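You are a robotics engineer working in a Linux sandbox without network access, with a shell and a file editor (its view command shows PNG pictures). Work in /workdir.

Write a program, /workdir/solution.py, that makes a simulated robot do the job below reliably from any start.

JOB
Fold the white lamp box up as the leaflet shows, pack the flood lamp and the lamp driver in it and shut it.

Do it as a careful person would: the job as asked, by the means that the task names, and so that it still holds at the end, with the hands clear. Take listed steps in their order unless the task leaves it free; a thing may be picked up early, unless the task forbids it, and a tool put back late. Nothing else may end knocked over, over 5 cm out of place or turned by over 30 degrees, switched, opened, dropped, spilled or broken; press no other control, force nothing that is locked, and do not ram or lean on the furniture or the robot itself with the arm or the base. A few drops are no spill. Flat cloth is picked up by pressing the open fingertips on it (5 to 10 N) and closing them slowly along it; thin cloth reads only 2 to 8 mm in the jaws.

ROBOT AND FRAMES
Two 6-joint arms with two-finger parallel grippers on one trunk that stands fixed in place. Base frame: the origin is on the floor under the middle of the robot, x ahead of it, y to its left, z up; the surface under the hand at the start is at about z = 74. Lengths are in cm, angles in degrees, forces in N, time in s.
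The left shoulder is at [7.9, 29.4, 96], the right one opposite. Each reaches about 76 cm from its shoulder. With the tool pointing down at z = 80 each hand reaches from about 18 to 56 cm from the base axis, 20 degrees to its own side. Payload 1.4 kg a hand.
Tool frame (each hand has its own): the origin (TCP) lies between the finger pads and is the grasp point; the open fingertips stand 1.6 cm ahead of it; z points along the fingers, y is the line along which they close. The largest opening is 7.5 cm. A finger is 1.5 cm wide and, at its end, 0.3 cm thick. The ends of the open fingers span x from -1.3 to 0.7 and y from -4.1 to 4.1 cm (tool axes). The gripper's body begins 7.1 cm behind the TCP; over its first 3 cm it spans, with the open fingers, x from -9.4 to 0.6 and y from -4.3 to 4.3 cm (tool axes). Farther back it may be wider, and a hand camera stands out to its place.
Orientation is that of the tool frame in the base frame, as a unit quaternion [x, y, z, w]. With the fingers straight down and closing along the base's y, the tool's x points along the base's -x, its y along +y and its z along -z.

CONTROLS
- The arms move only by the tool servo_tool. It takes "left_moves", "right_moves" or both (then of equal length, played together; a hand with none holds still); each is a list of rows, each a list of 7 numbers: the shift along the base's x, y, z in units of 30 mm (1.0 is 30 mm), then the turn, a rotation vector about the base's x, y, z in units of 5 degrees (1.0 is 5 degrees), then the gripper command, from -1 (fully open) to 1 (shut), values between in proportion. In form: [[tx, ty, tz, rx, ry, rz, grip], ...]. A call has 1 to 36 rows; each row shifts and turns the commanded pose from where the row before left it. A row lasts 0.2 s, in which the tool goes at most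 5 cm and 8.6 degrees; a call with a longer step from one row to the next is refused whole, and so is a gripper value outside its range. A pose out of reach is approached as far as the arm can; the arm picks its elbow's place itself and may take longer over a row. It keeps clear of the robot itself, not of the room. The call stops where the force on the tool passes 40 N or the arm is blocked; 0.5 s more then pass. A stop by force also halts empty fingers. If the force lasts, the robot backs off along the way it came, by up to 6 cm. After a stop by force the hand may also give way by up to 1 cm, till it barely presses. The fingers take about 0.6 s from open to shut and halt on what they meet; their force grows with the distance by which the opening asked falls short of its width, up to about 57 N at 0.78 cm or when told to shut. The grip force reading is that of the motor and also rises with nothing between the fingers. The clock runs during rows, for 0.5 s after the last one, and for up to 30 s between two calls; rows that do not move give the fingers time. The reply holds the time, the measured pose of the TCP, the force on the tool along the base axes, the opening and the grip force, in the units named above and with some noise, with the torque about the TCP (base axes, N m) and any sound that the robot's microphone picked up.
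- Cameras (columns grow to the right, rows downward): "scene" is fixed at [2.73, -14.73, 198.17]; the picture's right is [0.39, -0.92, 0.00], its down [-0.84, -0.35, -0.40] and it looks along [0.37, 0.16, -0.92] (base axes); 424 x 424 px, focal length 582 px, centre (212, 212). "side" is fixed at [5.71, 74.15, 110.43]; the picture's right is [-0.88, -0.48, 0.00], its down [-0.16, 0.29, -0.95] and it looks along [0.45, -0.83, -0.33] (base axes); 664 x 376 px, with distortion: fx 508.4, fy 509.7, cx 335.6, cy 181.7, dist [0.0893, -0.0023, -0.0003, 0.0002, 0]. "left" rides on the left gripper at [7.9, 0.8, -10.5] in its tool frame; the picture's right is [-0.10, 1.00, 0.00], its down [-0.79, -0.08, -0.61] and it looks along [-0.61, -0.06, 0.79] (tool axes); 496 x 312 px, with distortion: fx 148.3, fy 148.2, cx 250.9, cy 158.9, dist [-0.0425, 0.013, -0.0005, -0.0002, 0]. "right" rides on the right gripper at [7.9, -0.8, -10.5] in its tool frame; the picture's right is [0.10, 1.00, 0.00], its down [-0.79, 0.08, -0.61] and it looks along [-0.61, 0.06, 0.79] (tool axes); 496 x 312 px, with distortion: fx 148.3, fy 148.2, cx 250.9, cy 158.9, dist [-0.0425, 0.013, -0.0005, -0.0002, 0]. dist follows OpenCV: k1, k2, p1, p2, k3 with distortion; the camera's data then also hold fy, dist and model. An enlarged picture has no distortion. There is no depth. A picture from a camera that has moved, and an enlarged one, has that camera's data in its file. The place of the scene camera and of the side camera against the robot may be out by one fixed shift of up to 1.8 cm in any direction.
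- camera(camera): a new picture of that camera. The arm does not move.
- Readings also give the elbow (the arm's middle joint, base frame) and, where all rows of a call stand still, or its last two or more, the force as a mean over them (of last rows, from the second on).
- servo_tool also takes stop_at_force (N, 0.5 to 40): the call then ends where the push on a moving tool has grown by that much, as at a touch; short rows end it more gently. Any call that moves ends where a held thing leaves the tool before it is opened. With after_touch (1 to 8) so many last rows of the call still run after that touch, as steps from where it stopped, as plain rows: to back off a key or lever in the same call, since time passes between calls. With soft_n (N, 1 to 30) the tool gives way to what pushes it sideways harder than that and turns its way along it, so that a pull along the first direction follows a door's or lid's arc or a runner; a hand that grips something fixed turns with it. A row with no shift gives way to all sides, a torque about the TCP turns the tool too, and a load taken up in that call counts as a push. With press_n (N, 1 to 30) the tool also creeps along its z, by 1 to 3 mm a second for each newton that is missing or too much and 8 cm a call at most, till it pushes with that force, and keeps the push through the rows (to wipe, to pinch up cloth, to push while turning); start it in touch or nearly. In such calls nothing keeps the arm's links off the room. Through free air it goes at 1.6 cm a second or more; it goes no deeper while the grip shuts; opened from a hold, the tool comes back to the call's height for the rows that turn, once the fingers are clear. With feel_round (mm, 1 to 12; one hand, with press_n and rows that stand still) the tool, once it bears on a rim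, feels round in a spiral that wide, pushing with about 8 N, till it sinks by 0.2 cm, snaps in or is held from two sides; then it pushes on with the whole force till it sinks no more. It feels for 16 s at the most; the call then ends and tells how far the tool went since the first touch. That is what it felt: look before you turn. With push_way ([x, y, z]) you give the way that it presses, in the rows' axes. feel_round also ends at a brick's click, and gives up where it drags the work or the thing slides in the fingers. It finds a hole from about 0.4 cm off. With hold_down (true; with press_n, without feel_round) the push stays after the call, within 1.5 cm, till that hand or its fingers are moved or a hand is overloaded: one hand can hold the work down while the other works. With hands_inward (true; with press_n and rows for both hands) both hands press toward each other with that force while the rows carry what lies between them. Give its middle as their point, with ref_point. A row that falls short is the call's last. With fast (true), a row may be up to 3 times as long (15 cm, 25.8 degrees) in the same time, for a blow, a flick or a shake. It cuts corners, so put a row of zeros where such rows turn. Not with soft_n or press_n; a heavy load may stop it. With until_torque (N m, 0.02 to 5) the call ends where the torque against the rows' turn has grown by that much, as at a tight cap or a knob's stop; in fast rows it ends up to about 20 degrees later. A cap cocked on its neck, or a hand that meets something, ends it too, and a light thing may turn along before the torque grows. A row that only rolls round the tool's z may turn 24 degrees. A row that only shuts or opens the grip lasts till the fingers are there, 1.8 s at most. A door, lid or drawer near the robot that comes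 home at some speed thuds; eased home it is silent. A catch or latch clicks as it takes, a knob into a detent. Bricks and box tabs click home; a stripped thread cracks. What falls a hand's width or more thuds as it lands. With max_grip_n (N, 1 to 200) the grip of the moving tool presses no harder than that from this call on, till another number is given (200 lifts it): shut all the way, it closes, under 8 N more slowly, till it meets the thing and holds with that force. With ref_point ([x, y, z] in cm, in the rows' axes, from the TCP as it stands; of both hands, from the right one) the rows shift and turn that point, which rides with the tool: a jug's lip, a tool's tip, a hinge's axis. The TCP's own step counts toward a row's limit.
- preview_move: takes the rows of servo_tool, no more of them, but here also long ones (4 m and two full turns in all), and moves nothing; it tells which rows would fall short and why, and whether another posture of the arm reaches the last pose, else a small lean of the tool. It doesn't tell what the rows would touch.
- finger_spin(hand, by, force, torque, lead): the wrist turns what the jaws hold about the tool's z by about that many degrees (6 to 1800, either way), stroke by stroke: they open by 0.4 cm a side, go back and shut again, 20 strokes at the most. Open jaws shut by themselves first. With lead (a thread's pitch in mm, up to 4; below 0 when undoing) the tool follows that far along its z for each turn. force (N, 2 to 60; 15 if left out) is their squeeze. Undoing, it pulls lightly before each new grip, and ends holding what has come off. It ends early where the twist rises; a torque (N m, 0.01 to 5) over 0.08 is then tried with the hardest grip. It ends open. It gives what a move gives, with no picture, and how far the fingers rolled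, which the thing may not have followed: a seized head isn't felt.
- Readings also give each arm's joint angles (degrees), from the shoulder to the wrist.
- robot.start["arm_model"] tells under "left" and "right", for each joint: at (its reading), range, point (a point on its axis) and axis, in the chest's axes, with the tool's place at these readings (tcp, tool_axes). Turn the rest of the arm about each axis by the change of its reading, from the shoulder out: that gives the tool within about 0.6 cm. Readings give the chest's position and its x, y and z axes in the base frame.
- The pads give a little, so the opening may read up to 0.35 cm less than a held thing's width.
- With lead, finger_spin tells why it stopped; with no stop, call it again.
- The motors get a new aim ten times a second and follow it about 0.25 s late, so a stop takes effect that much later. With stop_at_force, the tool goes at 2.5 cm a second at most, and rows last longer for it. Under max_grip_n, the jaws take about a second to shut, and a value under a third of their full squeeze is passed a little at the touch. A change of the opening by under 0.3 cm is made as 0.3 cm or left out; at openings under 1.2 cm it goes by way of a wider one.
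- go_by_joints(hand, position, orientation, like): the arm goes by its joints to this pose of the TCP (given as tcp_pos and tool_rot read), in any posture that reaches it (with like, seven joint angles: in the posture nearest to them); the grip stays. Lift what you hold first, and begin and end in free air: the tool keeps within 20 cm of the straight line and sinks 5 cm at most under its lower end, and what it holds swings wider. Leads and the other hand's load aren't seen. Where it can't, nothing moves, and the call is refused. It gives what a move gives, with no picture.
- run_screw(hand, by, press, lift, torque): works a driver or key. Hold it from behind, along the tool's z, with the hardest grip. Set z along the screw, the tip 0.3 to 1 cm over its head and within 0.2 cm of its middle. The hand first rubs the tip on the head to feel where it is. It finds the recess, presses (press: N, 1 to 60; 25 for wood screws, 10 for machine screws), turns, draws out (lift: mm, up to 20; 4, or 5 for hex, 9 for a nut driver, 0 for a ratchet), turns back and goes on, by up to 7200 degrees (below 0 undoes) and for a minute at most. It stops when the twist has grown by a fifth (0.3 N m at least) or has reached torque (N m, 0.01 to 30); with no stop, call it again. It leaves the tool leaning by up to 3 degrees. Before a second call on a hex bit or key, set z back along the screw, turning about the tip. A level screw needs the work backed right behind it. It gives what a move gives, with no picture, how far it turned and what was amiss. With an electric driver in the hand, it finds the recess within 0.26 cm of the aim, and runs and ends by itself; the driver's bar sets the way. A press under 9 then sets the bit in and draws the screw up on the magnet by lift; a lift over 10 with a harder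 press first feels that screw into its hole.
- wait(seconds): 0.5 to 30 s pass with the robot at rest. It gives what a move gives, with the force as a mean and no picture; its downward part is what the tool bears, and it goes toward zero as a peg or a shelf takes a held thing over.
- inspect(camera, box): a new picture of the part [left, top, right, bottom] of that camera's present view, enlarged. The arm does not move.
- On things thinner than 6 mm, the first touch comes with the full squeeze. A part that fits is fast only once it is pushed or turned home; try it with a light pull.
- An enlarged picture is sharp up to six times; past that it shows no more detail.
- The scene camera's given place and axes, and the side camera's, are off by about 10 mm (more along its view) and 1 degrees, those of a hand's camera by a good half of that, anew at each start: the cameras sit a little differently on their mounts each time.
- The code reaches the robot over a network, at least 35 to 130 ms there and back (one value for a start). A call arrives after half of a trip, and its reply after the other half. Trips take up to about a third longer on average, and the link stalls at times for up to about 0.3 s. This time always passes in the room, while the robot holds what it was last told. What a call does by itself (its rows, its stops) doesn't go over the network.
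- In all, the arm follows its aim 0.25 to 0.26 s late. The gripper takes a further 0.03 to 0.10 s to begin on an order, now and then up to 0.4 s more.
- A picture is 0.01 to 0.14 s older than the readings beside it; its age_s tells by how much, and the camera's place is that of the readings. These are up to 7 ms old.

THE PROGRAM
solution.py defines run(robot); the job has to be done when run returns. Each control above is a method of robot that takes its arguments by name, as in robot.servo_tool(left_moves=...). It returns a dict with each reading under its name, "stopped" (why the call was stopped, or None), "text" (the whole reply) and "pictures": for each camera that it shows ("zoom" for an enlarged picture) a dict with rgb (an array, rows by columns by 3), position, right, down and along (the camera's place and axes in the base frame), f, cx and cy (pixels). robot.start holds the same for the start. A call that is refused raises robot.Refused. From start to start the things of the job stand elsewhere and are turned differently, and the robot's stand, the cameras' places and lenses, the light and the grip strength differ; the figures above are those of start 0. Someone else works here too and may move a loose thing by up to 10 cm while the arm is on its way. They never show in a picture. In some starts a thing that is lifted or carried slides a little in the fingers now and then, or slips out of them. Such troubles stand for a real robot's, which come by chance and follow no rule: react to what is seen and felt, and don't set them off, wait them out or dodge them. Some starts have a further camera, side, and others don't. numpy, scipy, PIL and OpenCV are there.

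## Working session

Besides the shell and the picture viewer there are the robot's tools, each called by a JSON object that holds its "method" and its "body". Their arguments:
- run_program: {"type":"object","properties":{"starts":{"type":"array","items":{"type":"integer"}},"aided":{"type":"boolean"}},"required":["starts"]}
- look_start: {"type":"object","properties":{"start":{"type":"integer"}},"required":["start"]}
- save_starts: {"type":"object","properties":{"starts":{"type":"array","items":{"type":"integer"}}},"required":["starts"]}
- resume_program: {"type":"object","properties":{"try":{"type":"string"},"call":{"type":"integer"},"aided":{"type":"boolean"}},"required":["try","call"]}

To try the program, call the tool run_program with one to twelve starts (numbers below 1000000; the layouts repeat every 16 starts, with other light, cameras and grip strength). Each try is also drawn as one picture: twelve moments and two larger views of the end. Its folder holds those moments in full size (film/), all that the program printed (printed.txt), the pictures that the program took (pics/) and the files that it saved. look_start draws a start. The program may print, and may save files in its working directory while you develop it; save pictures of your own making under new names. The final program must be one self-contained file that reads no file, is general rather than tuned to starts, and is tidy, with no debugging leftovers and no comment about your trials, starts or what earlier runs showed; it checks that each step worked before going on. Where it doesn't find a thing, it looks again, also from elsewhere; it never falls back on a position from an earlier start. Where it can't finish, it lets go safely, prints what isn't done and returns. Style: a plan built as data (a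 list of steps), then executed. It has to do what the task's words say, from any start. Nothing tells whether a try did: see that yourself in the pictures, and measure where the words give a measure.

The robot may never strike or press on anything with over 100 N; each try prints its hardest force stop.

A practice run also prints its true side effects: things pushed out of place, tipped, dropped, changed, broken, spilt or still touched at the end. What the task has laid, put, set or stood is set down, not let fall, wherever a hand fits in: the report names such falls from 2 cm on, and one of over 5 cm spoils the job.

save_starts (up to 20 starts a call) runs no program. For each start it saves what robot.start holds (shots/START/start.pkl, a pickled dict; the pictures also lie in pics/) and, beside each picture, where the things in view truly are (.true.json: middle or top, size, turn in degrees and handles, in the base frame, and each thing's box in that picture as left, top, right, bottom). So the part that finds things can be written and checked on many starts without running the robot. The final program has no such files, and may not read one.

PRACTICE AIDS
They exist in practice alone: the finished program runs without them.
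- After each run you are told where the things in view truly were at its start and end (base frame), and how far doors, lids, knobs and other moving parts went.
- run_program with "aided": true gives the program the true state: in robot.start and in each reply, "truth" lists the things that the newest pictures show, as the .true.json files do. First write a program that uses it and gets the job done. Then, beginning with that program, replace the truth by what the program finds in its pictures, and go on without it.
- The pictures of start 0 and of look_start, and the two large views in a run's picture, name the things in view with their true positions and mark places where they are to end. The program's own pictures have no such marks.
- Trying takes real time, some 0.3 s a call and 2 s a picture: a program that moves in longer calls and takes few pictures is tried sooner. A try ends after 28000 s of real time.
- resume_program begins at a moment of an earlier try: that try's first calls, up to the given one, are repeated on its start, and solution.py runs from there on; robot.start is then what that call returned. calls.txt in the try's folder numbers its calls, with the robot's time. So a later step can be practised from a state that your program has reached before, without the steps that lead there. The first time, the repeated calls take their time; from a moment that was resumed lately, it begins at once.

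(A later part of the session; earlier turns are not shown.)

{"method": "run_program", "body": {"starts": [200,201,202,203,204,205,206,207,208,209,210,211]}}

```text
start 200: the program ran to its end; ended at 637 s after 318 calls; force stops 0; side effects: none; picture: runs/059_start200/film.png
truly, at the start (base frame, cm): white lamp box middle [33.7, -17.4, 74.1], turned 57.0 degrees; flood lamp middle [47.3, 19.3, 75.2], turned -116.0 degrees; white lamp box inside top [33.3, -17.2, 74.2], turned 57.0 degrees; lamp driver middle [44.1, -36.4, 74.9], turned 110.0 degrees; red plug middle [37.2, 49.6, 74.6], turned -90.0 degrees; white lamp box left outer wall middle [27.2, -27.2, 74.1], turned to -0.0 degrees (shut 90.0, open 0.0); red lead middle [27.9, 51.9, 74.3]; white lamp box left front ear middle [34.5, -30.6, 74.1], turned to -0.0 degrees (shut 90.0, open 0.0); white lamp box left wall top middle [25.4, -29.9, 74.1], turned to -0.0 degrees (shut 90.0, open 0.0); white lamp box front wall middle [40.5, -21.9, 74.1], turned to 0.0 degrees (shut 90.0, open 0.0); white lamp box left back ear middle [21.1, -21.8, 74.1], turned to 0.0 degrees (shut 90.0, open 0.0); red plug middle [37.2, 54.3, 74.6], turned -90.0 degrees; white lamp box left inner wall middle [23.6, -32.7, 74.1], turned to -0.0 degrees (shut 90.0, open 0.0); white lamp box back wall middle [26.8, -12.9, 74.1], turned to -0.0 degrees (shut 90.0, open 0.0); white lamp box left lid wing middle [14.5, -16.8, 74.1], turned to 0.0 degrees (shut 90.0, open 0.0); white lamp box right front ear middle [46.2, -13.0, 74.1], turned to -0.0 degrees (shut 90.0, open 0.0)
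truly, at the end (base frame, cm): white lamp box middle [40.3, 2.1, 74.1], turned -90.0 degrees; flood lamp middle [39.0, 4.3, 75.4], turned -91.0 degrees; white lamp box inside top [40.7, 2.1, 74.2], turned -90.0 degrees; lamp driver middle [39.7, -1.4, 75.1], turned -180.0 degrees; white lamp box left wall top middle [40.2, 10.5, 80.3], turned to 90.0 degrees (shut 90.0, open 0.0); white lamp box left front ear middle [37.3, 10.5, 77.1], turned to 89.4 degrees (shut 90.0, open 0.0); white lamp box left outer wall middle [40.2, 10.7, 77.2], turned to 89.6 degrees (shut 90.0, open 0.0); white lamp box left lid wing middle [40.2, 9.8, 77.8], turned to 92.3 degrees (shut 90.0, open 0.0); white lamp box left inner wall middle [40.2, 10.2, 77.3], turned to 89.3 degrees (shut 90.0, open 0.0); white lamp box right wall top middle [40.3, -6.3, 80.3], turned to 89.3 degrees (shut 90.0, open 0.0); white lamp box left back ear middle [43.0, 10.5, 77.0], turned to 89.5 degrees (shut 90.0, open 0.0); white lamp box right front ear middle [37.4, -6.3, 77.1], turned to 89.5 degrees (shut 90.0, open 0.0); white lamp box right outer wall middle [40.3, -6.5, 77.2], turned to 89.6 degrees (shut 90.0, open 0.0); white lamp box right lid wing middle [40.3, -5.7, 77.8], turned to 89.1 degrees (shut 90.0, open 0.0); white lamp box right inner wall middle [40.3, -6.0, 77.3], turned to 90.0 degrees (shut 90.0, open 0.0); white lamp box right back ear middle [43.1, -6.2, 77.0], turned to 89.5 degrees (shut 90.0, open 0.0)
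truly, parts that move: white lamp box left outer wall turns from 90 (shut) to 0 (open) degrees: -0 at the start, -0 to 90.4 on the way, 89.6 at the end; white lamp box left front ear turns from 90 (shut) to 0 (open) degrees: -0 at the start, -24.5 to 158.4 on the way, 89.4 at the end; white lamp box left wall top turns from 90 (shut) to 0 (open) degrees: -0 at the start, -0.2 to 101 on the way, 90 at the end; white lamp box front wall turns from 90 (shut) to 0 (open) degrees: 0 at the start, -0.1 to 151.3 on the way, 89.2 at the end; white lamp box left back ear turns from 90 (shut) to 0 (open) degrees: 0 at the start, -25.3 to 161.7 on the way, 89.5 at the end; white lamp box left inner wall turns from 90 (shut) to 0 (open) degrees: -0 at the start, -0.2 to 110 on the way, 89.3 at the end; white lamp box back wall turns from 90 (shut) to 0 (open) degrees: -0 at the start, -0.1 to 151.3 on the way, 91.2 at the end; white lamp box left lid wing turns from 90 (shut) to 0 (open) degrees: 0 at the start, 0 to 169.4 on the way, 92.3 at the end
The box is folded up, packed and shut.

start 201: the program ran to its end; ended at 641 s after 324 calls; force stops 1, the hardest at 40 N; side effects: none; picture: runs/059_start201/film.png
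truly, at the start (base frame, cm): white lamp box middle [35.3, -16.3, 74.1], turned -21.0 degrees; flood lamp middle [30.5, 33.3, 75.2], turned 168.0 degrees; white lamp box inside top [35.4, -15.9, 74.2], turned -21.0 degrees; lamp driver middle [45.9, -33.2, 74.9], turned 118.0 degrees; white lamp box front wall middle [32.3, -23.9, 74.1], turned to 0.0 degrees (shut 90.0, open 0.0); red plug middle [37.2, 59.6, 74.6], turned -90.0 degrees; white lamp box left front ear middle [22.5, -19.9, 74.1], turned to -0.0 degrees (shut 90.0, open 0.0); white lamp box right front ear middle [42.2, -27.6, 74.1], turned to -0.0 degrees (shut 90.0, open 0.0); white lamp box left outer wall middle [24.4, -12.0, 74.1], turned to -0.0 degrees (shut 90.0, open 0.0); white lamp box right outer wall middle [46.2, -20.6, 74.1], turned to -0.0 degrees (shut 90.0, open 0.0); red plug middle [37.2, 64.3, 74.6], turned -90.0 degrees; red lead middle [27.9, 61.9, 74.3]; white lamp box back wall middle [38.3, -8.6, 74.1], turned to -0.0 degrees (shut 90.0, open 0.0); white lamp box left wall top middle [21.3, -10.8, 74.1], turned to -0.0 degrees (shut 90.0, open 0.0); white lamp box right wall top middle [49.3, -21.8, 74.1], turned to -0.0 degrees (shut 90.0, open 0.0); white lamp box left back ear middle [28.4, -4.9, 74.1], turned to 0.0 degrees (shut 90.0, open 0.0)
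truly, at the end (base frame, cm): white lamp box middle [40.6, 0.2, 74.1], turned -91.0 degrees; flood lamp middle [39.7, 2.6, 75.4], turned 89.0 degrees; white lamp box inside top [41.0, 0.2, 74.2], turned -91.0 degrees; lamp driver middle [39.4, -3.1, 75.1], turned -179.0 degrees; white lamp box right wall top middle [40.5, -8.2, 80.3], turned to 87.2 degrees (shut 90.0, open 0.0); white lamp box left wall top middle [40.7, 8.6, 80.3], turned to 91.7 degrees (shut 90.0, open 0.0); white lamp box right front ear middle [37.6, -8.2, 77.1], turned to 89.5 degrees (shut 90.0, open 0.0); white lamp box left front ear middle [37.8, 8.6, 77.1], turned to 89.5 degrees (shut 90.0, open 0.0); white lamp box right outer wall middle [40.5, -8.4, 77.2], turned to 89.6 degrees (shut 90.0, open 0.0); white lamp box right lid wing middle [40.6, -7.6, 77.8], turned to 90.0 degrees (shut 90.0, open 0.0); white lamp box left outer wall middle [40.7, 8.8, 77.2], turned to 89.6 degrees (shut 90.0, open 0.0); white lamp box right inner wall middle [40.5, -7.9, 77.3], turned to 92.2 degrees (shut 90.0, open 0.0); white lamp box left lid wing middle [40.7, 8.0, 77.8], turned to 89.1 degrees (shut 90.0, open 0.0); white lamp box left inner wall middle [40.7, 8.3, 77.3], turned to 87.6 degrees (shut 90.0, open 0.0); white lamp box right back ear middle [43.4, -8.2, 77.0], turned to 89.5 degrees (shut 90.0, open 0.0); white lamp box left back ear middle [43.5, 8.5, 77.0], turned to 89.5 degrees (shut 90.0, open 0.0)
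truly, parts that move: white lamp box front wall turns from 90 (shut) to 0 (open) degrees: 0 at the start, 0 to 153.4 on the way, 89.2 at the end; white lamp box left front ear turns from 90 (shut) to 0 (open) degrees: -0 at the start, -28.1 to 172 on the way, 89.5 at the end; white lamp box right front ear turns from 90 (shut) to 0 (open) degrees: -0 at the start, -28.1 to 170.4 on the way, 89.5 at the end; white lamp box left outer wall turns from 90 (shut) to 0 (open) degrees: -0 at the start, -0 to 90.5 on the way, 89.6 at the end; white lamp box right outer wall turns from 90 (shut) to 0 (open) degrees: -0 at the start, -0.1 to 91.8 on the way, 89.6 at the end; white lamp box back wall turns from 90 (shut) to 0 (open) degrees: -0 at the start, -0 to 154.2 on the way, 91.2 at the end; white lamp box left wall top turns from 90 (shut) to 0 (open) degrees: -0 at the start, -0 to 100.4 on the way, 91.7 at the end; white lamp box right wall top turns from 90 (shut) to 0 (open) degrees: -0 at the start, -0.1 to 89.1 on the way, 87.2 at the end
The box is folded up, packed and shut.

start 202: the program ran to its end; ended at 768 s after 368 calls; force stops 0; side effects: none; picture: runs/059_start202/film.png
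truly, at the start (base frame, cm): white lamp box middle [24.9, -7.2, 74.1], turned -111.0 degrees; flood lamp middle [37.7, 33.8, 75.2], turned 85.0 degrees; white lamp box inside top [25.3, -7.3, 74.2], turned -111.0 degrees; lamp driver middle [44.5, -26.8, 74.9], turned 81.0 degrees; white lamp box lid middle [40.1, -13.1, 74.1], turned to -0.0 degrees (shut 90.0, open 0.0); white lamp box right lid wing middle [36.5, -22.5, 74.1], turned to 0.0 degrees (shut 90.0, open 0.0); white lamp box back wall middle [32.5, -10.2, 74.1], turned to -0.0 degrees (shut 90.0, open 0.0); white lamp box right back ear middle [28.5, -20.0, 74.1], turned to 0.0 degrees (shut 90.0, open 0.0); white lamp box tuck flap middle [47.3, -15.9, 74.1], turned to -0.0 degrees (shut 90.0, open 0.0); white lamp box left lid wing middle [43.8, -3.7, 74.1], turned to 0.0 degrees (shut 90.0, open 0.0); white lamp box left inner wall middle [31.5, 9.9, 74.1], turned to -0.0 degrees (shut 90.0, open 0.0); white lamp box right outer wall middle [20.6, -18.1, 74.1], turned to -0.0 degrees (shut 90.0, open 0.0); white lamp box left back ear middle [36.2, -0.2, 74.1], turned to 0.0 degrees (shut 90.0, open 0.0); white lamp box left wall top middle [30.3, 6.8, 74.1], turned to -0.0 degrees (shut 90.0, open 0.0); white lamp box right wall top middle [19.4, -21.2, 74.1], turned to -0.0 degrees (shut 90.0, open 0.0); white lamp box left outer wall middle [29.1, 3.7, 74.1], turned to -0.0 degrees (shut 90.0, open 0.0)
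truly, at the end (base frame, cm): white lamp box middle [33.3, 3.7, 74.1], turned -108.0 degrees; flood lamp middle [36.1, 7.2, 75.4], turned 92.0 degrees; white lamp box inside top [33.7, 3.6, 74.2], turned -108.0 degrees; lamp driver middle [32.8, -0.5, 75.1], turned -16.0 degrees; white lamp box left lid wing middle [37.7, 11.2, 84.8], turned to 71.4 degrees (shut 90.0, open 0.0); white lamp box left wall top middle [36.0, 11.7, 80.3], turned to 96.3 degrees (shut 90.0, open 0.0); white lamp box left front ear middle [33.2, 12.6, 77.0], turned to 89.5 degrees (shut 90.0, open 0.0); white lamp box left outer wall middle [36.1, 11.9, 77.2], turned to 89.6 degrees (shut 90.0, open 0.0); white lamp box left inner wall middle [35.9, 11.4, 77.2], turned to 83.0 degrees (shut 90.0, open 0.0); white lamp box tuck flap middle [33.5, 3.7, 90.4], turned to 70.5 degrees (shut 90.0, open 0.0); white lamp box right lid wing middle [32.5, -4.2, 84.8], turned to 89.9 degrees (shut 90.0, open 0.0); white lamp box left back ear middle [38.6, 10.8, 77.0], turned to 89.5 degrees (shut 90.0, open 0.0); white lamp box right wall top middle [30.7, -4.2, 80.3], turned to 89.9 degrees (shut 90.0, open 0.0); white lamp box lid middle [37.1, 2.5, 85.2], turned to 10.3 degrees (shut 90.0, open 0.0); white lamp box right back ear middle [33.4, -5.1, 77.0], turned to 89.5 degrees (shut 90.0, open 0.0); white lamp box front wall middle [28.5, 5.3, 77.2], turned to 89.5 degrees (shut 90.0, open 0.0)
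truly, parts that move: white lamp box lid turns from 90 (shut) to 0 (open) degrees: -0 at the start, -2.4 to 23.5 on the way, 10.3 at the end; white lamp box right lid wing turns from 90 (shut) to 0 (open) degrees: 0 at the start, -1.2 to 164.8 on the way, 89.9 at the end; white lamp box back wall turns from 90 (shut) to 0 (open) degrees: -0 at the start, -0.3 to 152.2 on the way, 91.2 at the end; white lamp box right back ear turns from 90 (shut) to 0 (open) degrees: 0 at the start, -27.6 to 152 on the way, 89.5 at the end; white lamp box tuck flap turns from 90 (shut) to 0 (open) degrees: -0 at the start, -2.7 to 122.3 on the way, 70.5 at the end; white lamp box left lid wing turns from 90 (shut) to 0 (open) degrees: 0 at the start, 0 to 142.8 on the way, 71.4 at the end; white lamp box left inner wall turns from 90 (shut) to 0 (open) degrees: -0 at the start, -0 to 107.1 on the way, 83 at the end; white lamp box right outer wall turns from 90 (shut) to 0 (open) degrees: -0 at the start, -0.1 to 91.2 on the way, 89.6 at the end
Stopped: could not shut the lid. Not done: shut the lid

start 203: the program ran to its end; ended at 663 s after 327 calls; force stops 0; side effects: none; picture: runs/059_start203/film.png
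truly, at the start (base frame, cm): white lamp box middle [35.3, 7.7, 74.1], turned -58.0 degrees; flood lamp middle [22.6, 35.9, 75.2], turned 154.0 degrees; white lamp box inside top [35.6, 7.9, 74.2], turned -58.0 degrees; lamp driver middle [29.8, -20.9, 74.9], turned -42.0 degrees; white lamp box front wall middle [28.4, 3.3, 74.1], turned to 0.0 degrees (shut 90.0, open 0.0); white lamp box right front ear middle [34.2, -5.6, 74.1], turned to -0.0 degrees (shut 90.0, open 0.0); white lamp box right outer wall middle [41.6, -2.2, 74.1], turned to -0.0 degrees (shut 90.0, open 0.0); white lamp box left front ear middle [22.8, 12.3, 74.1], turned to -0.0 degrees (shut 90.0, open 0.0); white lamp box right wall top middle [43.4, -5.0, 74.1], turned to -0.0 degrees (shut 90.0, open 0.0); white lamp box right inner wall middle [45.1, -7.8, 74.1], turned to -0.0 degrees (shut 90.0, open 0.0); white lamp box left wall top middle [27.2, 20.3, 74.1], turned to -0.0 degrees (shut 90.0, open 0.0); white lamp box left inner wall middle [25.5, 23.1, 74.1], turned to -0.0 degrees (shut 90.0, open 0.0); white lamp box left back ear middle [36.4, 20.9, 74.1], turned to 0.0 degrees (shut 90.0, open 0.0); white lamp box left outer wall middle [29.0, 17.5, 74.1], turned to -0.0 degrees (shut 90.0, open 0.0); white lamp box back wall middle [42.2, 12.1, 74.1], turned to -0.0 degrees (shut 90.0, open 0.0); white lamp box right back ear middle [47.8, 3.0, 74.1], turned to 0.0 degrees (shut 90.0, open 0.0)
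truly, at the end (base frame, cm): white lamp box middle [40.5, -0.7, 74.1], turned -90.0 degrees; flood lamp middle [39.8, 1.9, 75.4], turned 179.0 degrees; white lamp box inside top [40.9, -0.7, 74.2], turned -90.0 degrees; lamp driver middle [39.9, -3.9, 75.1], turned 1.0 degrees; white lamp box right wall top middle [40.5, -9.0, 80.3], turned to 89.8 degrees (shut 90.0, open 0.0); white lamp box left wall top middle [40.4, 7.7, 80.3], turned to 94.4 degrees (shut 90.0, open 0.0); white lamp box right front ear middle [37.6, -9.0, 77.1], turned to 89.5 degrees (shut 90.0, open 0.0); white lamp box left front ear middle [37.5, 7.7, 77.1], turned to 89.5 degrees (shut 90.0, open 0.0); white lamp box right outer wall middle [40.5, -9.3, 77.2], turned to 89.6 degrees (shut 90.0, open 0.0); white lamp box left outer wall middle [40.4, 7.9, 77.2], turned to 89.6 degrees (shut 90.0, open 0.0); white lamp box right lid wing middle [40.6, -8.4, 77.8], turned to 89.1 degrees (shut 90.0, open 0.0); white lamp box left lid wing middle [40.4, 7.1, 77.8], turned to 89.1 degrees (shut 90.0, open 0.0); white lamp box right inner wall middle [40.5, -8.7, 77.3], turned to 89.5 degrees (shut 90.0, open 0.0); white lamp box left inner wall middle [40.4, 7.4, 77.2], turned to 84.9 degrees (shut 90.0, open 0.0); white lamp box left back ear middle [43.2, 7.7, 77.0], turned to 89.5 degrees (shut 90.0, open 0.0); white lamp box right back ear middle [43.4, -9.0, 77.0], turned to 89.5 degrees (shut 90.0, open 0.0)
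truly, parts that move: white lamp box front wall turns from 90 (shut) to 0 (open) degrees: 0 at the start, 0 to 149.4 on the way, 89.3 at the end; white lamp box right front ear turns from 90 (shut) to 0 (open) degrees: -0 at the start, -19 to 165.7 on the way, 89.5 at the end; white lamp box right outer wall turns from 90 (shut) to 0 (open) degrees: -0 at the start, -0.1 to 90.4 on the way, 89.6 at the end; white lamp box left front ear turns from 90 (shut) to 0 (open) degrees: -0 at the start, -19 to 166 on the way, 89.5 at the end; white lamp box right wall top turns from 90 (shut) to 0 (open) degrees: -0 at the start, -0 to 94.3 on the way, 89.8 at the end; white lamp box right inner wall turns from 90 (shut) to 0 (open) degrees: -0 at the start, -0 to 108.8 on the way, 89.5 at the end; white lamp box left wall top turns from 90 (shut) to 0 (open) degrees: -0 at the start, -0 to 96.1 on the way, 94.4 at the end; white lamp box left inner wall turns from 90 (shut) to 0 (open) degrees: -0 at the start, -0 to 106.6 on the way, 84.9 at the end
The box is folded up, packed and shut.

start 204: the program ran to its end; ended at 604 s after 285 calls; force stops 0; side effects: none; picture: runs/059_start204/film.png
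truly, at the start (base frame, cm): white lamp box middle [27.2, -3.7, 74.1], turned -135.0 degrees; flood lamp middle [20.9, 25.4, 75.2], turned -16.0 degrees; white lamp box inside top [27.5, -4.0, 74.2], turned -135.0 degrees; lamp driver middle [24.5, -43.1, 74.9], turned 148.0 degrees; white lamp box left front ear middle [28.9, 9.5, 74.1], turned to -0.0 degrees (shut 90.0, open 0.0); white lamp box right lid wing middle [31.8, -22.3, 74.1], turned to 0.0 degrees (shut 90.0, open 0.0); white lamp box front wall middle [21.4, 2.0, 74.1], turned to 0.0 degrees (shut 90.0, open 0.0); white lamp box left outer wall middle [35.4, 4.6, 74.1], turned to -0.0 degrees (shut 90.0, open 0.0); white lamp box left wall top middle [37.8, 7.0, 74.1], turned to -0.0 degrees (shut 90.0, open 0.0); white lamp box tuck flap middle [44.3, -20.6, 74.1], turned to -0.0 degrees (shut 90.0, open 0.0); white lamp box right back ear middle [25.5, -16.9, 74.1], turned to 0.0 degrees (shut 90.0, open 0.0); white lamp box lid middle [38.8, -15.1, 74.1], turned to -0.0 degrees (shut 90.0, open 0.0); white lamp box left inner wall middle [40.1, 9.3, 74.1], turned to -0.0 degrees (shut 90.0, open 0.0); white lamp box left back ear middle [40.4, -1.8, 74.1], turned to 0.0 degrees (shut 90.0, open 0.0); white lamp box back wall middle [33.1, -9.5, 74.1], turned to -0.0 degrees (shut 90.0, open 0.0); white lamp box right front ear middle [14.1, -5.6, 74.1], turned to -0.0 degrees (shut 90.0, open 0.0)
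truly, at the end (base frame, cm): white lamp box middle [40.3, -0.4, 74.1], turned -95.0 degrees; flood lamp middle [41.8, 32.9, 75.2], turned 1.0 degrees; white lamp box inside top [40.7, -0.4, 74.2], turned -95.0 degrees; lamp driver middle [42.0, -33.9, 74.9], turned -179.0 degrees; white lamp box right wall top middle [39.3, -12.7, 79.3], turned to 40.3 degrees (shut 90.0, open 0.0); white lamp box right lid wing middle [45.8, -11.0, 85.3], turned to -0.9 degrees (shut 90.0, open 0.0); white lamp box right inner wall middle [39.5, -9.8, 80.4], turned to 70.7 degrees (shut 90.0, open 0.0); white lamp box right outer wall middle [39.4, -10.8, 76.6], turned to 52.9 degrees (shut 90.0, open 0.0); white lamp box left inner wall middle [41.9, 17.8, 74.1], turned to -0.0 degrees (shut 90.0, open 0.0); white lamp box right front ear middle [36.4, -8.5, 77.3], turned to 88.2 degrees (shut 90.0, open 0.0); white lamp box left lid wing middle [47.5, 9.1, 85.3], turned to 0.4 degrees (shut 90.0, open 0.0); white lamp box left wall top middle [41.6, 14.6, 74.1], turned to -0.1 degrees (shut 90.0, open 0.0); white lamp box left front ear middle [37.8, 8.1, 77.3], turned to 93.1 degrees (shut 90.0, open 0.0); white lamp box right back ear middle [42.8, -9.2, 77.3], turned to 85.3 degrees (shut 90.0, open 0.0); white lamp box left outer wall middle [41.3, 11.3, 74.1], turned to 0.3 degrees (shut 90.0, open 0.0); white lamp box left back ear middle [44.2, 7.6, 77.3], turned to 90.1 degrees (shut 90.0, open 0.0)
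truly, parts that move: white lamp box left front ear turns from 90 (shut) to 0 (open) degrees: -0 at the start, -18.8 to 166.5 on the way, 93.1 at the end; white lamp box right lid wing turns from 90 (shut) to 0 (open) degrees: 0 at the start, -1.1 to 0.1 on the way, -0.9 at the end; white lamp box front wall turns from 90 (shut) to 0 (open) degrees: 0 at the start, 0 to 149.4 on the way, 83.2 at the end; white lamp box left outer wall turns from 90 (shut) to 0 (open) degrees: -0 at the start, -0 to 0.7 on the way, 0.3 at the end; white lamp box left wall top turns from 90 (shut) to 0 (open) degrees: -0 at the start, -0.1 to 0.1 on the way, -0.1 at the end; white lamp box tuck flap turns from 90 (shut) to 0 (open) degrees: -0 at the start, -0 to 73.5 on the way, 3.5 at the end; white lamp box right back ear turns from 90 (shut) to 0 (open) degrees: 0 at the start, -27 to 152 on the way, 85.3 at the end; white lamp box lid turns from 90 (shut) to 0 (open) degrees: -0 at the start, -2.1 to 2.5 on the way, -0.4 at the end
Stopped: could not roll the right side wall over the ears. Not done: lock the right side wall; set the front wall upright; set the back wall upright; lift the end of the left side wall; raise the left side wall; crease the top of the left side wall; roll the left side wall over the ears; lock the left side wall; pack the flood lamp; pack the lamp driver; fold the left wing in; fold the tuck flap; fold the right wing in; shut the lid

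start 205: the program ran to its end; ended at 451 s after 220 calls; force stops 2, the hardest at 40 N; side effects: none; picture: runs/059_start205/film.png
truly, at the start (base frame, cm): white lamp box middle [43.1, -17.1, 74.1], turned -166.0 degrees; flood lamp middle [36.1, 21.7, 75.2], turned 57.0 degrees; white lamp box inside top [43.2, -17.5, 74.2], turned -166.0 degrees; lamp driver middle [56.2, -45.1, 74.9], turned -107.0 degrees; white lamp box right outer wall middle [31.8, -19.9, 74.1], turned to -0.0 degrees (shut 90.0, open 0.0); white lamp box right wall top middle [28.6, -20.7, 74.1], turned to -0.0 degrees (shut 90.0, open 0.0); white lamp box right back ear middle [34.8, -27.4, 74.1], turned to 0.0 degrees (shut 90.0, open 0.0); white lamp box right inner wall middle [25.4, -21.5, 74.1], turned to -0.0 degrees (shut 90.0, open 0.0); white lamp box right front ear middle [30.9, -11.8, 74.1], turned to -0.0 degrees (shut 90.0, open 0.0); white lamp box right lid wing middle [37.3, -35.4, 74.1], turned to 0.0 degrees (shut 90.0, open 0.0); white lamp box back wall middle [45.1, -25.1, 74.1], turned to -0.0 degrees (shut 90.0, open 0.0); white lamp box front wall middle [41.2, -9.2, 74.1], turned to 0.0 degrees (shut 90.0, open 0.0); white lamp box lid middle [47.1, -32.9, 74.1], turned to -0.0 degrees (shut 90.0, open 0.0); white lamp box left front ear middle [51.5, -6.8, 74.1], turned to -0.0 degrees (shut 90.0, open 0.0); white lamp box tuck flap middle [48.9, -40.4, 74.1], turned to -0.0 degrees (shut 90.0, open 0.0); white lamp box left back ear middle [55.3, -22.3, 74.1], turned to 0.0 degrees (shut 90.0, open 0.0)
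truly, at the end (base frame, cm): white lamp box middle [41.5, -0.6, 74.1], turned -92.0 degrees; flood lamp middle [42.0, 32.3, 75.2], turned 91.0 degrees; white lamp box inside top [41.9, -0.6, 74.2], turned -92.0 degrees; lamp driver middle [36.9, -46.6, 74.9], turned 178.0 degrees; white lamp box right inner wall middle [41.1, -14.4, 79.5], turned to 5.4 degrees (shut 90.0, open 0.0); white lamp box right wall top middle [41.1, -15.0, 76.3], turned to 77.2 degrees (shut 90.0, open 0.0); white lamp box left inner wall middle [42.0, 17.7, 74.1], turned to -0.0 degrees (shut 90.0, open 0.0); white lamp box right lid wing middle [48.6, -10.8, 85.1], turned to -0.1 degrees (shut 90.0, open 0.0); white lamp box left wall top middle [41.9, 14.5, 74.1], turned to -0.0 degrees (shut 90.0, open 0.0); white lamp box right front ear middle [38.4, -8.8, 77.0], turned to 89.7 degrees (shut 90.0, open 0.0); white lamp box right outer wall middle [41.2, -12.1, 75.1], turned to 18.8 degrees (shut 90.0, open 0.0); white lamp box left lid wing middle [49.1, 9.3, 85.1], turned to 0.2 degrees (shut 90.0, open 0.0); white lamp box left front ear middle [38.8, 7.6, 77.0], turned to 96.1 degrees (shut 90.0, open 0.0); white lamp box left outer wall middle [41.8, 11.1, 74.1], turned to 0.1 degrees (shut 90.0, open 0.0); white lamp box right back ear middle [44.8, -9.1, 77.4], turned to 88.3 degrees (shut 90.0, open 0.0); white lamp box left back ear middle [45.2, 7.5, 77.4], turned to 95.3 degrees (shut 90.0, open 0.0)
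truly, parts that move: white lamp box right outer wall turns from 90 (shut) to 0 (open) degrees: -0 at the start, -0.1 to 91.1 on the way, 18.8 at the end; white lamp box right wall top turns from 90 (shut) to 0 (open) degrees: -0 at the start, -0 to 135.5 on the way, 77.2 at the end; white lamp box right back ear turns from 90 (shut) to 0 (open) degrees: 0 at the start, -32.9 to 157.4 on the way, 88.3 at the end; white lamp box right inner wall turns from 90 (shut) to 0 (open) degrees: -0 at the start, -0 to 60.6 on the way, 5.4 at the end; white lamp box right front ear turns from 90 (shut) to 0 (open) degrees: -0 at the start, -28 to 169.9 on the way, 89.7 at the end; white lamp box right lid wing turns from 90 (shut) to 0 (open) degrees: 0 at the start, -0.1 to 0.4 on the way, -0.1 at the end; white lamp box back wall turns from 90 (shut) to 0 (open) degrees: -0 at the start, -0 to 154.2 on the way, 78.4 at the end; white lamp box front wall turns from 90 (shut) to 0 (open) degrees: 0 at the start, 0 to 153.4 on the way, 90 at the end
Stopped: could not roll the right side wall over the ears. Not done: roll the right side wall over the ears; lock the right side wall; set the front wall upright; set the back wall upright; lift the end of the left side wall; raise the left side wall; crease the top of the left side wall; roll the left side wall over the ears; lock the left side wall; pack the flood lamp; pack the lamp driver; fold the left wing in; fold the tuck flap; fold the right wing in; shut the lid

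start 206: the program ran to its end; ended at 644 s after 317 calls; force stops 0; side effects: none; picture: runs/059_start206/film.png
truly, at the start (base frame, cm): white lamp box middle [36.7, -0.6, 74.1], turned -124.0 degrees; flood lamp middle [47.8, 21.9, 75.2], turned 70.0 degrees; white lamp box inside top [37.0, -0.8, 74.2], turned -124.0 degrees; lamp driver middle [35.5, -28.2, 74.9], turned 165.0 degrees; white lamp box right wall top middle [28.3, -13.1, 74.1], turned to -0.0 degrees (shut 90.0, open 0.0); white lamp box right outer wall middle [30.2, -10.3, 74.1], turned to -0.0 degrees (shut 90.0, open 0.0); white lamp box right inner wall middle [26.5, -15.8, 74.1], turned to -0.0 degrees (shut 90.0, open 0.0); white lamp box right back ear middle [37.5, -13.9, 74.1], turned to 0.0 degrees (shut 90.0, open 0.0); white lamp box right front ear middle [24.1, -4.9, 74.1], turned to -0.0 degrees (shut 90.0, open 0.0); white lamp box right lid wing middle [44.7, -18.1, 74.1], turned to 0.0 degrees (shut 90.0, open 0.0); white lamp box back wall middle [43.5, -5.2, 74.1], turned to -0.0 degrees (shut 90.0, open 0.0); white lamp box front wall middle [29.9, 3.9, 74.1], turned to 0.0 degrees (shut 90.0, open 0.0); white lamp box lid middle [50.2, -9.7, 74.1], turned to -0.0 degrees (shut 90.0, open 0.0); red lead middle [32.9, 66.9, 74.3]; white lamp box left back ear middle [49.2, 3.7, 74.1], turned to 0.0 degrees (shut 90.0, open 0.0); red plug middle [42.2, 64.6, 74.6], turned -90.0 degrees
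truly, at the end (base frame, cm): white lamp box middle [39.7, -0.3, 74.1], turned -90.0 degrees; flood lamp middle [40.0, 2.3, 75.4], turned 90.0 degrees; white lamp box inside top [40.1, -0.3, 74.2], turned -90.0 degrees; lamp driver middle [39.6, -4.0, 75.1], turned -180.0 degrees; white lamp box left wall top middle [39.7, 8.1, 80.3], turned to 86.8 degrees (shut 90.0, open 0.0); white lamp box left front ear middle [36.8, 8.1, 77.1], turned to 89.4 degrees (shut 90.0, open 0.0); white lamp box right wall top middle [39.7, -8.7, 80.3], turned to 87.7 degrees (shut 90.0, open 0.0); white lamp box left outer wall middle [39.7, 8.3, 77.2], turned to 89.6 degrees (shut 90.0, open 0.0); white lamp box left lid wing middle [39.7, 7.5, 77.8], turned to 89.5 degrees (shut 90.0, open 0.0); white lamp box left inner wall middle [39.7, 7.8, 77.3], turned to 92.6 degrees (shut 90.0, open 0.0); white lamp box right front ear middle [36.8, -8.7, 77.1], turned to 89.5 degrees (shut 90.0, open 0.0); white lamp box right outer wall middle [39.7, -8.9, 77.2], turned to 89.6 degrees (shut 90.0, open 0.0); white lamp box left back ear middle [42.5, 8.1, 77.0], turned to 89.5 degrees (shut 90.0, open 0.0); white lamp box right lid wing middle [39.7, -8.1, 77.8], turned to 89.1 degrees (shut 90.0, open 0.0); white lamp box right inner wall middle [39.7, -8.4, 77.3], turned to 91.7 degrees (shut 90.0, open 0.0); white lamp box right back ear middle [42.5, -8.6, 77.0], turned to 89.5 degrees (shut 90.0, open 0.0)
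truly, parts that move: white lamp box right wall top turns from 90 (shut) to 0 (open) degrees: -0 at the start, -0.1 to 89.4 on the way, 87.7 at the end; white lamp box right outer wall turns from 90 (shut) to 0 (open) degrees: -0 at the start, -0.1 to 90.5 on the way, 89.6 at the end; white lamp box right inner wall turns from 90 (shut) to 0 (open) degrees: -0 at the start, -0 to 107.4 on the way, 91.7 at the end; white lamp box right back ear turns from 90 (shut) to 0 (open) degrees: 0 at the start, -37.3 to 142.1 on the way, 89.5 at the end; white lamp box right front ear turns from 90 (shut) to 0 (open) degrees: -0 at the start, -14.7 to 169.5 on the way, 89.5 at the end; white lamp box right lid wing turns from 90 (shut) to 0 (open) degrees: 0 at the start, -1.4 to 158.5 on the way, 89.1 at the end; white lamp box back wall turns from 90 (shut) to 0 (open) degrees: -0 at the start, -0 to 155.3 on the way, 91 at the end; white lamp box front wall turns from 90 (shut) to 0 (open) degrees: 0 at the start, 0 to 148.2 on the way, 89.4 at the end
The box is folded up, packed and shut.

start 207: the program ran to its end; ended at 592 s after 297 calls; force stops 0; side effects: none; picture: runs/059_start207/film.png
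truly, at the start (base frame, cm): white lamp box middle [36.9, -1.8, 74.1], turned -116.0 degrees; flood lamp middle [42.6, 28.4, 75.2], turned -130.0 degrees; white lamp box inside top [37.3, -1.9, 74.2], turned -116.0 degrees; lamp driver middle [55.9, -32.1, 74.9], turned -120.0 degrees; red lead middle [27.9, 51.9, 74.3]; red plug middle [37.2, 49.6, 74.6], turned -90.0 degrees; red plug middle [37.2, 54.3, 74.6], turned -90.0 degrees; white lamp box right inner wall middle [28.8, -18.1, 74.1], turned to -0.0 degrees (shut 90.0, open 0.0); white lamp box left front ear middle [34.5, 11.3, 74.1], turned to -0.0 degrees (shut 90.0, open 0.0); white lamp box right wall top middle [30.2, -15.2, 74.1], turned to -0.0 degrees (shut 90.0, open 0.0); white lamp box left inner wall middle [45.1, 14.6, 74.1], turned to -0.0 degrees (shut 90.0, open 0.0); white lamp box left wall top middle [43.6, 11.7, 74.1], turned to -0.0 degrees (shut 90.0, open 0.0); white lamp box right back ear middle [39.4, -14.8, 74.1], turned to 0.0 degrees (shut 90.0, open 0.0)
truly, at the end (base frame, cm): white lamp box middle [38.2, -0.7, 74.1], turned -91.0 degrees; flood lamp middle [38.1, 1.3, 75.4], turned -93.0 degrees; white lamp box inside top [38.6, -0.7, 74.2], turned -91.0 degrees; lamp driver middle [38.5, -4.6, 75.1], turned 180.0 degrees; white lamp box right wall top middle [38.0, -9.1, 80.3], turned to 87.6 degrees (shut 90.0, open 0.0); white lamp box left wall top middle [38.3, 7.6, 80.3], turned to 90.0 degrees (shut 90.0, open 0.0); white lamp box right outer wall middle [38.0, -9.3, 77.2], turned to 89.6 degrees (shut 90.0, open 0.0); white lamp box left front ear middle [35.4, 7.7, 77.1], turned to 89.4 degrees (shut 90.0, open 0.0); white lamp box right lid wing middle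 [38.0, -8.5, 77.8], turned to 89.1 degrees (shut 90.0, open 0.0); white lamp box right inner wall middle [38.0, -8.8, 77.3], turned to 91.7 degrees (shut 90.0, open 0.0); white lamp box left outer wall middle [38.3, 7.9, 77.2], turned to 89.6 degrees (shut 90.0, open 0.0); white lamp box left lid wing middle [38.3, 7.0, 77.8], turned to 90.0 degrees (shut 90.0, open 0.0); white lamp box left inner wall middle [38.3, 7.4, 77.3], turned to 89.3 degrees (shut 90.0, open 0.0); white lamp box right back ear middle [40.8, -9.1, 77.0], turned to 89.5 degrees (shut 90.0, open 0.0); white lamp box left back ear middle [41.1, 7.6, 77.0], turned to 89.5 degrees (shut 90.0, open 0.0); white lamp box lid middle [38.2, -0.7, 80.1], turned to 91.4 degrees (shut 90.0, open 0.0)
truly, parts that move: white lamp box right inner wall turns from 90 (shut) to 0 (open) degrees: -0 at the start, -0 to 106.6 on the way, 91.7 at the end; white lamp box left front ear turns from 90 (shut) to 0 (open) degrees: -0 at the start, -23.3 to 162 on the way, 89.4 at the end; white lamp box right wall top turns from 90 (shut) to 0 (open) degrees: -0 at the start, -0 to 90.3 on the way, 87.6 at the end; white lamp box left inner wall turns from 90 (shut) to 0 (open) degrees: -0 at the start, -0 to 110.8 on the way, 89.3 at the end; white lamp box left wall top turns from 90 (shut) to 0 (open) degrees: -0 at the start, -0.1 to 100.3 on the way, 90 at the end; white lamp box right back ear turns from 90 (shut) to 0 (open) degrees: 0 at the start, -31.1 to 150.2 on the way, 89.5 at the end; white lamp box right outer wall turns from 90 (shut) to 0 (open) degrees: -0 at the start, -0.1 to 90.4 on the way, 89.6 at the end; white lamp box right front ear turns from 90 (shut) to 0 (open) degrees: -0 at the start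, -23.3 to 167.3 on the way, 89.5 at the end
The box is folded up, packed and shut.

start 208: the program ran to its end; ended at 641 s after 328 calls; force stops 0; side effects: none; picture: runs/059_start208/film.png
truly, at the start (base frame, cm): white lamp box middle [44.1, 5.0, 74.1], turned -27.0 degrees; flood lamp middle [42.2, 34.8, 75.2], turned 115.0 degrees; white lamp box inside top [44.3, 5.4, 74.2], turned -27.0 degrees; lamp driver middle [49.5, -24.1, 74.9], turned 42.0 degrees; white lamp box left lid wing middle [42.5, 24.2, 74.1], turned to 0.0 degrees (shut 90.0, open 0.0); white lamp box left back ear middle [38.3, 17.0, 74.1], turned to 0.0 degrees (shut 90.0, open 0.0); white lamp box lid middle [51.4, 19.6, 74.1], turned to -0.0 degrees (shut 90.0, open 0.0); white lamp box left wall top middle [30.7, 11.8, 74.1], turned to -0.0 degrees (shut 90.0, open 0.0); white lamp box left inner wall middle [27.8, 13.2, 74.1], turned to -0.0 degrees (shut 90.0, open 0.0); white lamp box left outer wall middle [33.7, 10.3, 74.1], turned to -0.0 degrees (shut 90.0, open 0.0); white lamp box tuck flap middle [54.9, 26.5, 74.1], turned to -0.0 degrees (shut 90.0, open 0.0); white lamp box back wall middle [47.8, 12.4, 74.1], turned to -0.0 degrees (shut 90.0, open 0.0); white lamp box left front ear middle [31.1, 2.6, 74.1], turned to -0.0 degrees (shut 90.0, open 0.0); white lamp box front wall middle [40.5, -2.3, 74.1], turned to 0.0 degrees (shut 90.0, open 0.0); white lamp box right lid wing middle [60.4, 15.1, 74.1], turned to 0.0 degrees (shut 90.0, open 0.0); white lamp box right back ear middle [57.2, 7.5, 74.1], turned to 0.0 degrees (shut 90.0, open 0.0)
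truly, at the end (base frame, cm): white lamp box middle [40.2, 0.1, 74.1], turned -90.0 degrees; flood lamp middle [39.6, 2.3, 75.4], turned 179.0 degrees; white lamp box inside top [40.6, 0.1, 74.2], turned -90.0 degrees; lamp driver middle [39.8, -3.3, 75.1], turned 3.0 degrees; white lamp box left wall top middle [40.2, 8.5, 80.3], turned to 93.4 degrees (shut 90.0, open 0.0); white lamp box right wall top middle [40.2, -8.3, 80.3], turned to 90.3 degrees (shut 90.0, open 0.0); white lamp box left front ear middle [37.3, 8.5, 77.1], turned to 89.5 degrees (shut 90.0, open 0.0); white lamp box right front ear middle [37.3, -8.2, 77.1], turned to 89.5 degrees (shut 90.0, open 0.0); white lamp box left outer wall middle [40.2, 8.7, 77.2], turned to 89.6 degrees (shut 90.0, open 0.0); white lamp box left lid wing middle [40.3, 7.9, 77.8], turned to 89.1 degrees (shut 90.0, open 0.0); white lamp box left inner wall middle [40.2, 8.2, 77.2], turned to 86.0 degrees (shut 90.0, open 0.0); white lamp box right outer wall middle [40.2, -8.5, 77.2], turned to 89.6 degrees (shut 90.0, open 0.0); white lamp box right lid wing middle [40.2, -7.6, 77.8], turned to 90.1 degrees (shut 90.0, open 0.0); white lamp box right inner wall middle [40.2, -8.0, 77.3], turned to 89.0 degrees (shut 90.0, open 0.0); white lamp box left back ear middle [43.0, 8.5, 77.0], turned to 89.5 degrees (shut 90.0, open 0.0); white lamp box right back ear middle [43.0, -8.2, 77.0], turned to 89.5 degrees (shut 90.0, open 0.0)
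truly, parts that move: white lamp box left lid wing turns from 90 (shut) to 0 (open) degrees: 0 at the start, 0 to 162 on the way, 89.1 at the end; white lamp box left back ear turns from 90 (shut) to 0 (open) degrees: 0 at the start, -31.5 to 170.9 on the way, 89.5 at the end; white lamp box lid turns from 90 (shut) to 0 (open) degrees: -0 at the start, -3.7 to 91.2 on the way, 91.2 at the end; white lamp box left wall top turns from 90 (shut) to 0 (open) degrees: -0 at the start, -0.4 to 95.7 on the way, 93.4 at the end; white lamp box left inner wall turns from 90 (shut) to 0 (open) degrees: -0 at the start, -0 to 107.4 on the way, 86 at the end; white lamp box left outer wall turns from 90 (shut) to 0 (open) degrees: -0 at the start, -0 to 90.5 on the way, 89.6 at the end; white lamp box tuck flap turns from 90 (shut) to 0 (open) degrees: -0 at the start, -0 to 122.2 on the way, 88.4 at the end; white lamp box back wall turns from 90 (shut) to 0 (open) degrees: -0 at the start, -0 to 153.9 on the way, 91.2 at the end
The box is folded up, packed and shut.

start 209: the program ran to its end; ended at 623 s after 310 calls; force stops 0; side effects: none; picture: runs/059_start209/film.png
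truly, at the start (base frame, cm): white lamp box middle [42.6, -12.1, 74.1], turned -43.0 degrees; flood lamp middle [54.2, 28.6, 75.2], turned 172.0 degrees; white lamp box inside top [42.9, -11.8, 74.2], turned -43.0 degrees; lamp driver middle [54.9, -35.1, 74.9], turned -62.0 degrees; white lamp box right front ear middle [44.8, -25.2, 74.1], turned to -0.0 degrees (shut 90.0, open 0.0); white lamp box front wall middle [37.0, -18.1, 74.1], turned to 0.0 degrees (shut 90.0, open 0.0); white lamp box right outer wall middle [51.1, -20.2, 74.1], turned to -0.0 degrees (shut 90.0, open 0.0); white lamp box right wall top middle [53.6, -22.5, 74.1], turned to -0.0 degrees (shut 90.0, open 0.0); white lamp box right inner wall middle [55.9, -24.7, 74.1], turned to -0.0 degrees (shut 90.0, open 0.0); white lamp box left front ear middle [29.4, -10.7, 74.1], turned to -0.0 degrees (shut 90.0, open 0.0); white lamp box right back ear middle [55.8, -13.6, 74.1], turned to 0.0 degrees (shut 90.0, open 0.0); white lamp box back wall middle [48.3, -6.2, 74.1], turned to -0.0 degrees (shut 90.0, open 0.0); white lamp box left outer wall middle [34.1, -4.1, 74.1], turned to -0.0 degrees (shut 90.0, open 0.0); white lamp box left wall top middle [31.7, -1.8, 74.1], turned to -0.0 degrees (shut 90.0, open 0.0); white lamp box left back ear middle [40.5, 1.0, 74.1], turned to 0.0 degrees (shut 90.0, open 0.0); white lamp box left inner wall middle [29.4, 0.4, 74.1], turned to -0.0 degrees (shut 90.0, open 0.0)
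truly, at the end (base frame, cm): white lamp box middle [37.9, 1.0, 74.1], turned -90.0 degrees; flood lamp middle [37.3, 3.3, 75.4], turned 178.0 degrees; white lamp box inside top [38.3, 1.0, 74.2], turned -90.0 degrees; lamp driver middle [37.6, -2.6, 75.1], turned 0.0 degrees; white lamp box left wall top middle [38.0, 9.4, 80.3], turned to 95.1 degrees (shut 90.0, open 0.0); white lamp box right wall top middle [37.9, -7.4, 80.3], turned to 89.0 degrees (shut 90.0, open 0.0); white lamp box left front ear middle [35.1, 9.4, 77.1], turned to 89.5 degrees (shut 90.0, open 0.0); white lamp box left outer wall middle [38.0, 9.6, 77.2], turned to 89.6 degrees (shut 90.0, open 0.0); white lamp box left lid wing middle [38.0, 8.8, 77.8], turned to 89.1 degrees (shut 90.0, open 0.0); white lamp box left inner wall middle [38.0, 9.1, 77.2], turned to 84.2 degrees (shut 90.0, open 0.0); white lamp box right front ear middle [35.0, -7.3, 77.1], turned to 89.5 degrees (shut 90.0, open 0.0); white lamp box right outer wall middle [37.9, -7.6, 77.2], turned to 89.6 degrees (shut 90.0, open 0.0); white lamp box right lid wing middle [37.9, -6.8, 77.8], turned to 89.1 degrees (shut 90.0, open 0.0); white lamp box right inner wall middle [37.9, -7.1, 77.3], turned to 90.3 degrees (shut 90.0, open 0.0); white lamp box left back ear middle [40.8, 9.4, 77.0], turned to 89.5 degrees (shut 90.0, open 0.0); white lamp box right back ear middle [40.7, -7.3, 77.0], turned to 89.5 degrees (shut 90.0, open 0.0)
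truly, parts that move: white lamp box right front ear turns from 90 (shut) to 0 (open) degrees: -0 at the start, -38.4 to 168.3 on the way, 89.5 at the end; white lamp box front wall turns from 90 (shut) to 0 (open) degrees: 0 at the start, -0.2 to 155.8 on the way, 89.3 at the end; white lamp box right outer wall turns from 90 (shut) to 0 (open) degrees: -0 at the start, -0 to 90.5 on the way, 89.6 at the end; white lamp box right wall top turns from 90 (shut) to 0 (open) degrees: -0 at the start, -0.6 to 94.8 on the way, 89 at the end; white lamp box right inner wall turns from 90 (shut) to 0 (open) degrees: -0 at the start, -0 to 106.8 on the way, 90.3 at the end; white lamp box left front ear turns from 90 (shut) to 0 (open) degrees: -0 at the start, -38.4 to 172 on the way, 89.5 at the end; white lamp box right back ear turns from 90 (shut) to 0 (open) degrees: 0 at the start, -31.4 to 155.6 on the way, 89.5 at the end; white lamp box back wall turns from 90 (shut) to 0 (open) degrees: -0 at the start, -0 to 153.9 on the way, 91.1 at the end
The box is folded up, packed and shut.

start 210: the program ran to its end; ended at 588 s after 301 calls; force stops 0; side effects: none; picture: runs/059_start210/film.png
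truly, at the start (base frame, cm): white lamp box middle [36.3, -2.1, 74.1], turned -51.0 degrees; flood lamp middle [41.8, 35.8, 75.2], turned 142.0 degrees; white lamp box inside top [36.6, -1.8, 74.2], turned -51.0 degrees; lamp driver middle [49.4, -25.0, 74.9], turned -168.0 degrees; white lamp box left wall top middle [26.8, 9.5, 74.1], turned to -0.0 degrees (shut 90.0, open 0.0); white lamp box left outer wall middle [28.9, 6.9, 74.1], turned to -0.0 degrees (shut 90.0, open 0.0); white lamp box left back ear middle [35.8, 11.2, 74.1], turned to 0.0 degrees (shut 90.0, open 0.0); white lamp box left inner wall middle [24.7, 12.0, 74.1], turned to -0.0 degrees (shut 90.0, open 0.0); white lamp box left lid wing middle [42.5, 16.1, 74.1], turned to 0.0 degrees (shut 90.0, open 0.0); white lamp box left front ear middle [23.4, 1.0, 74.1], turned to -0.0 degrees (shut 90.0, open 0.0); white lamp box back wall middle [42.6, 3.1, 74.1], turned to -0.0 degrees (shut 90.0, open 0.0); white lamp box lid middle [48.9, 8.2, 74.1], turned to -0.0 degrees (shut 90.0, open 0.0); white lamp box front wall middle [30.0, -7.3, 74.1], turned to 0.0 degrees (shut 90.0, open 0.0); white lamp box tuck flap middle [54.9, 13.2, 74.1], turned to -0.0 degrees (shut 90.0, open 0.0); white lamp box right back ear middle [49.2, -5.2, 74.1], turned to 0.0 degrees (shut 90.0, open 0.0); white lamp box right outer wall middle [43.7, -11.1, 74.1], turned to -0.0 degrees (shut 90.0, open 0.0)
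truly, at the end (base frame, cm): white lamp box middle [38.9, 1.0, 74.1], turned -91.0 degrees; flood lamp middle [38.8, 3.2, 75.4], turned 178.0 degrees; white lamp box inside top [39.3, 1.0, 74.2], turned -91.0 degrees; lamp driver middle [38.4, -2.9, 75.1], turned 179.0 degrees; white lamp box left wall top middle [39.0, 9.4, 80.3], turned to 89.5 degrees (shut 90.0, open 0.0); white lamp box left front ear middle [36.1, 9.4, 77.1], turned to 89.5 degrees (shut 90.0, open 0.0); white lamp box right wall top middle [38.8, -7.4, 80.3], turned to 93.3 degrees (shut 90.0, open 0.0); white lamp box left outer wall middle [39.0, 9.6, 77.2], turned to 89.6 degrees (shut 90.0, open 0.0); white lamp box left lid wing middle [39.0, 8.8, 77.8], turned to 89.1 degrees (shut 90.0, open 0.0); white lamp box left inner wall middle [39.0, 9.1, 77.3], turned to 89.8 degrees (shut 90.0, open 0.0); white lamp box right front ear middle [35.8, -7.3, 77.1], turned to 89.5 degrees (shut 90.0, open 0.0); white lamp box left back ear middle [41.8, 9.3, 77.0], turned to 89.5 degrees (shut 90.0, open 0.0); white lamp box right outer wall middle [38.7, -7.6, 77.2], turned to 89.6 degrees (shut 90.0, open 0.0); white lamp box right lid wing middle [38.8, -6.8, 77.8], turned to 89.8 degrees (shut 90.0, open 0.0); white lamp box right inner wall middle [38.8, -7.1, 77.2], turned to 86.0 degrees (shut 90.0, open 0.0); white lamp box right back ear middle [41.6, -7.4, 77.0], turned to 89.5 degrees (shut 90.0, open 0.0)
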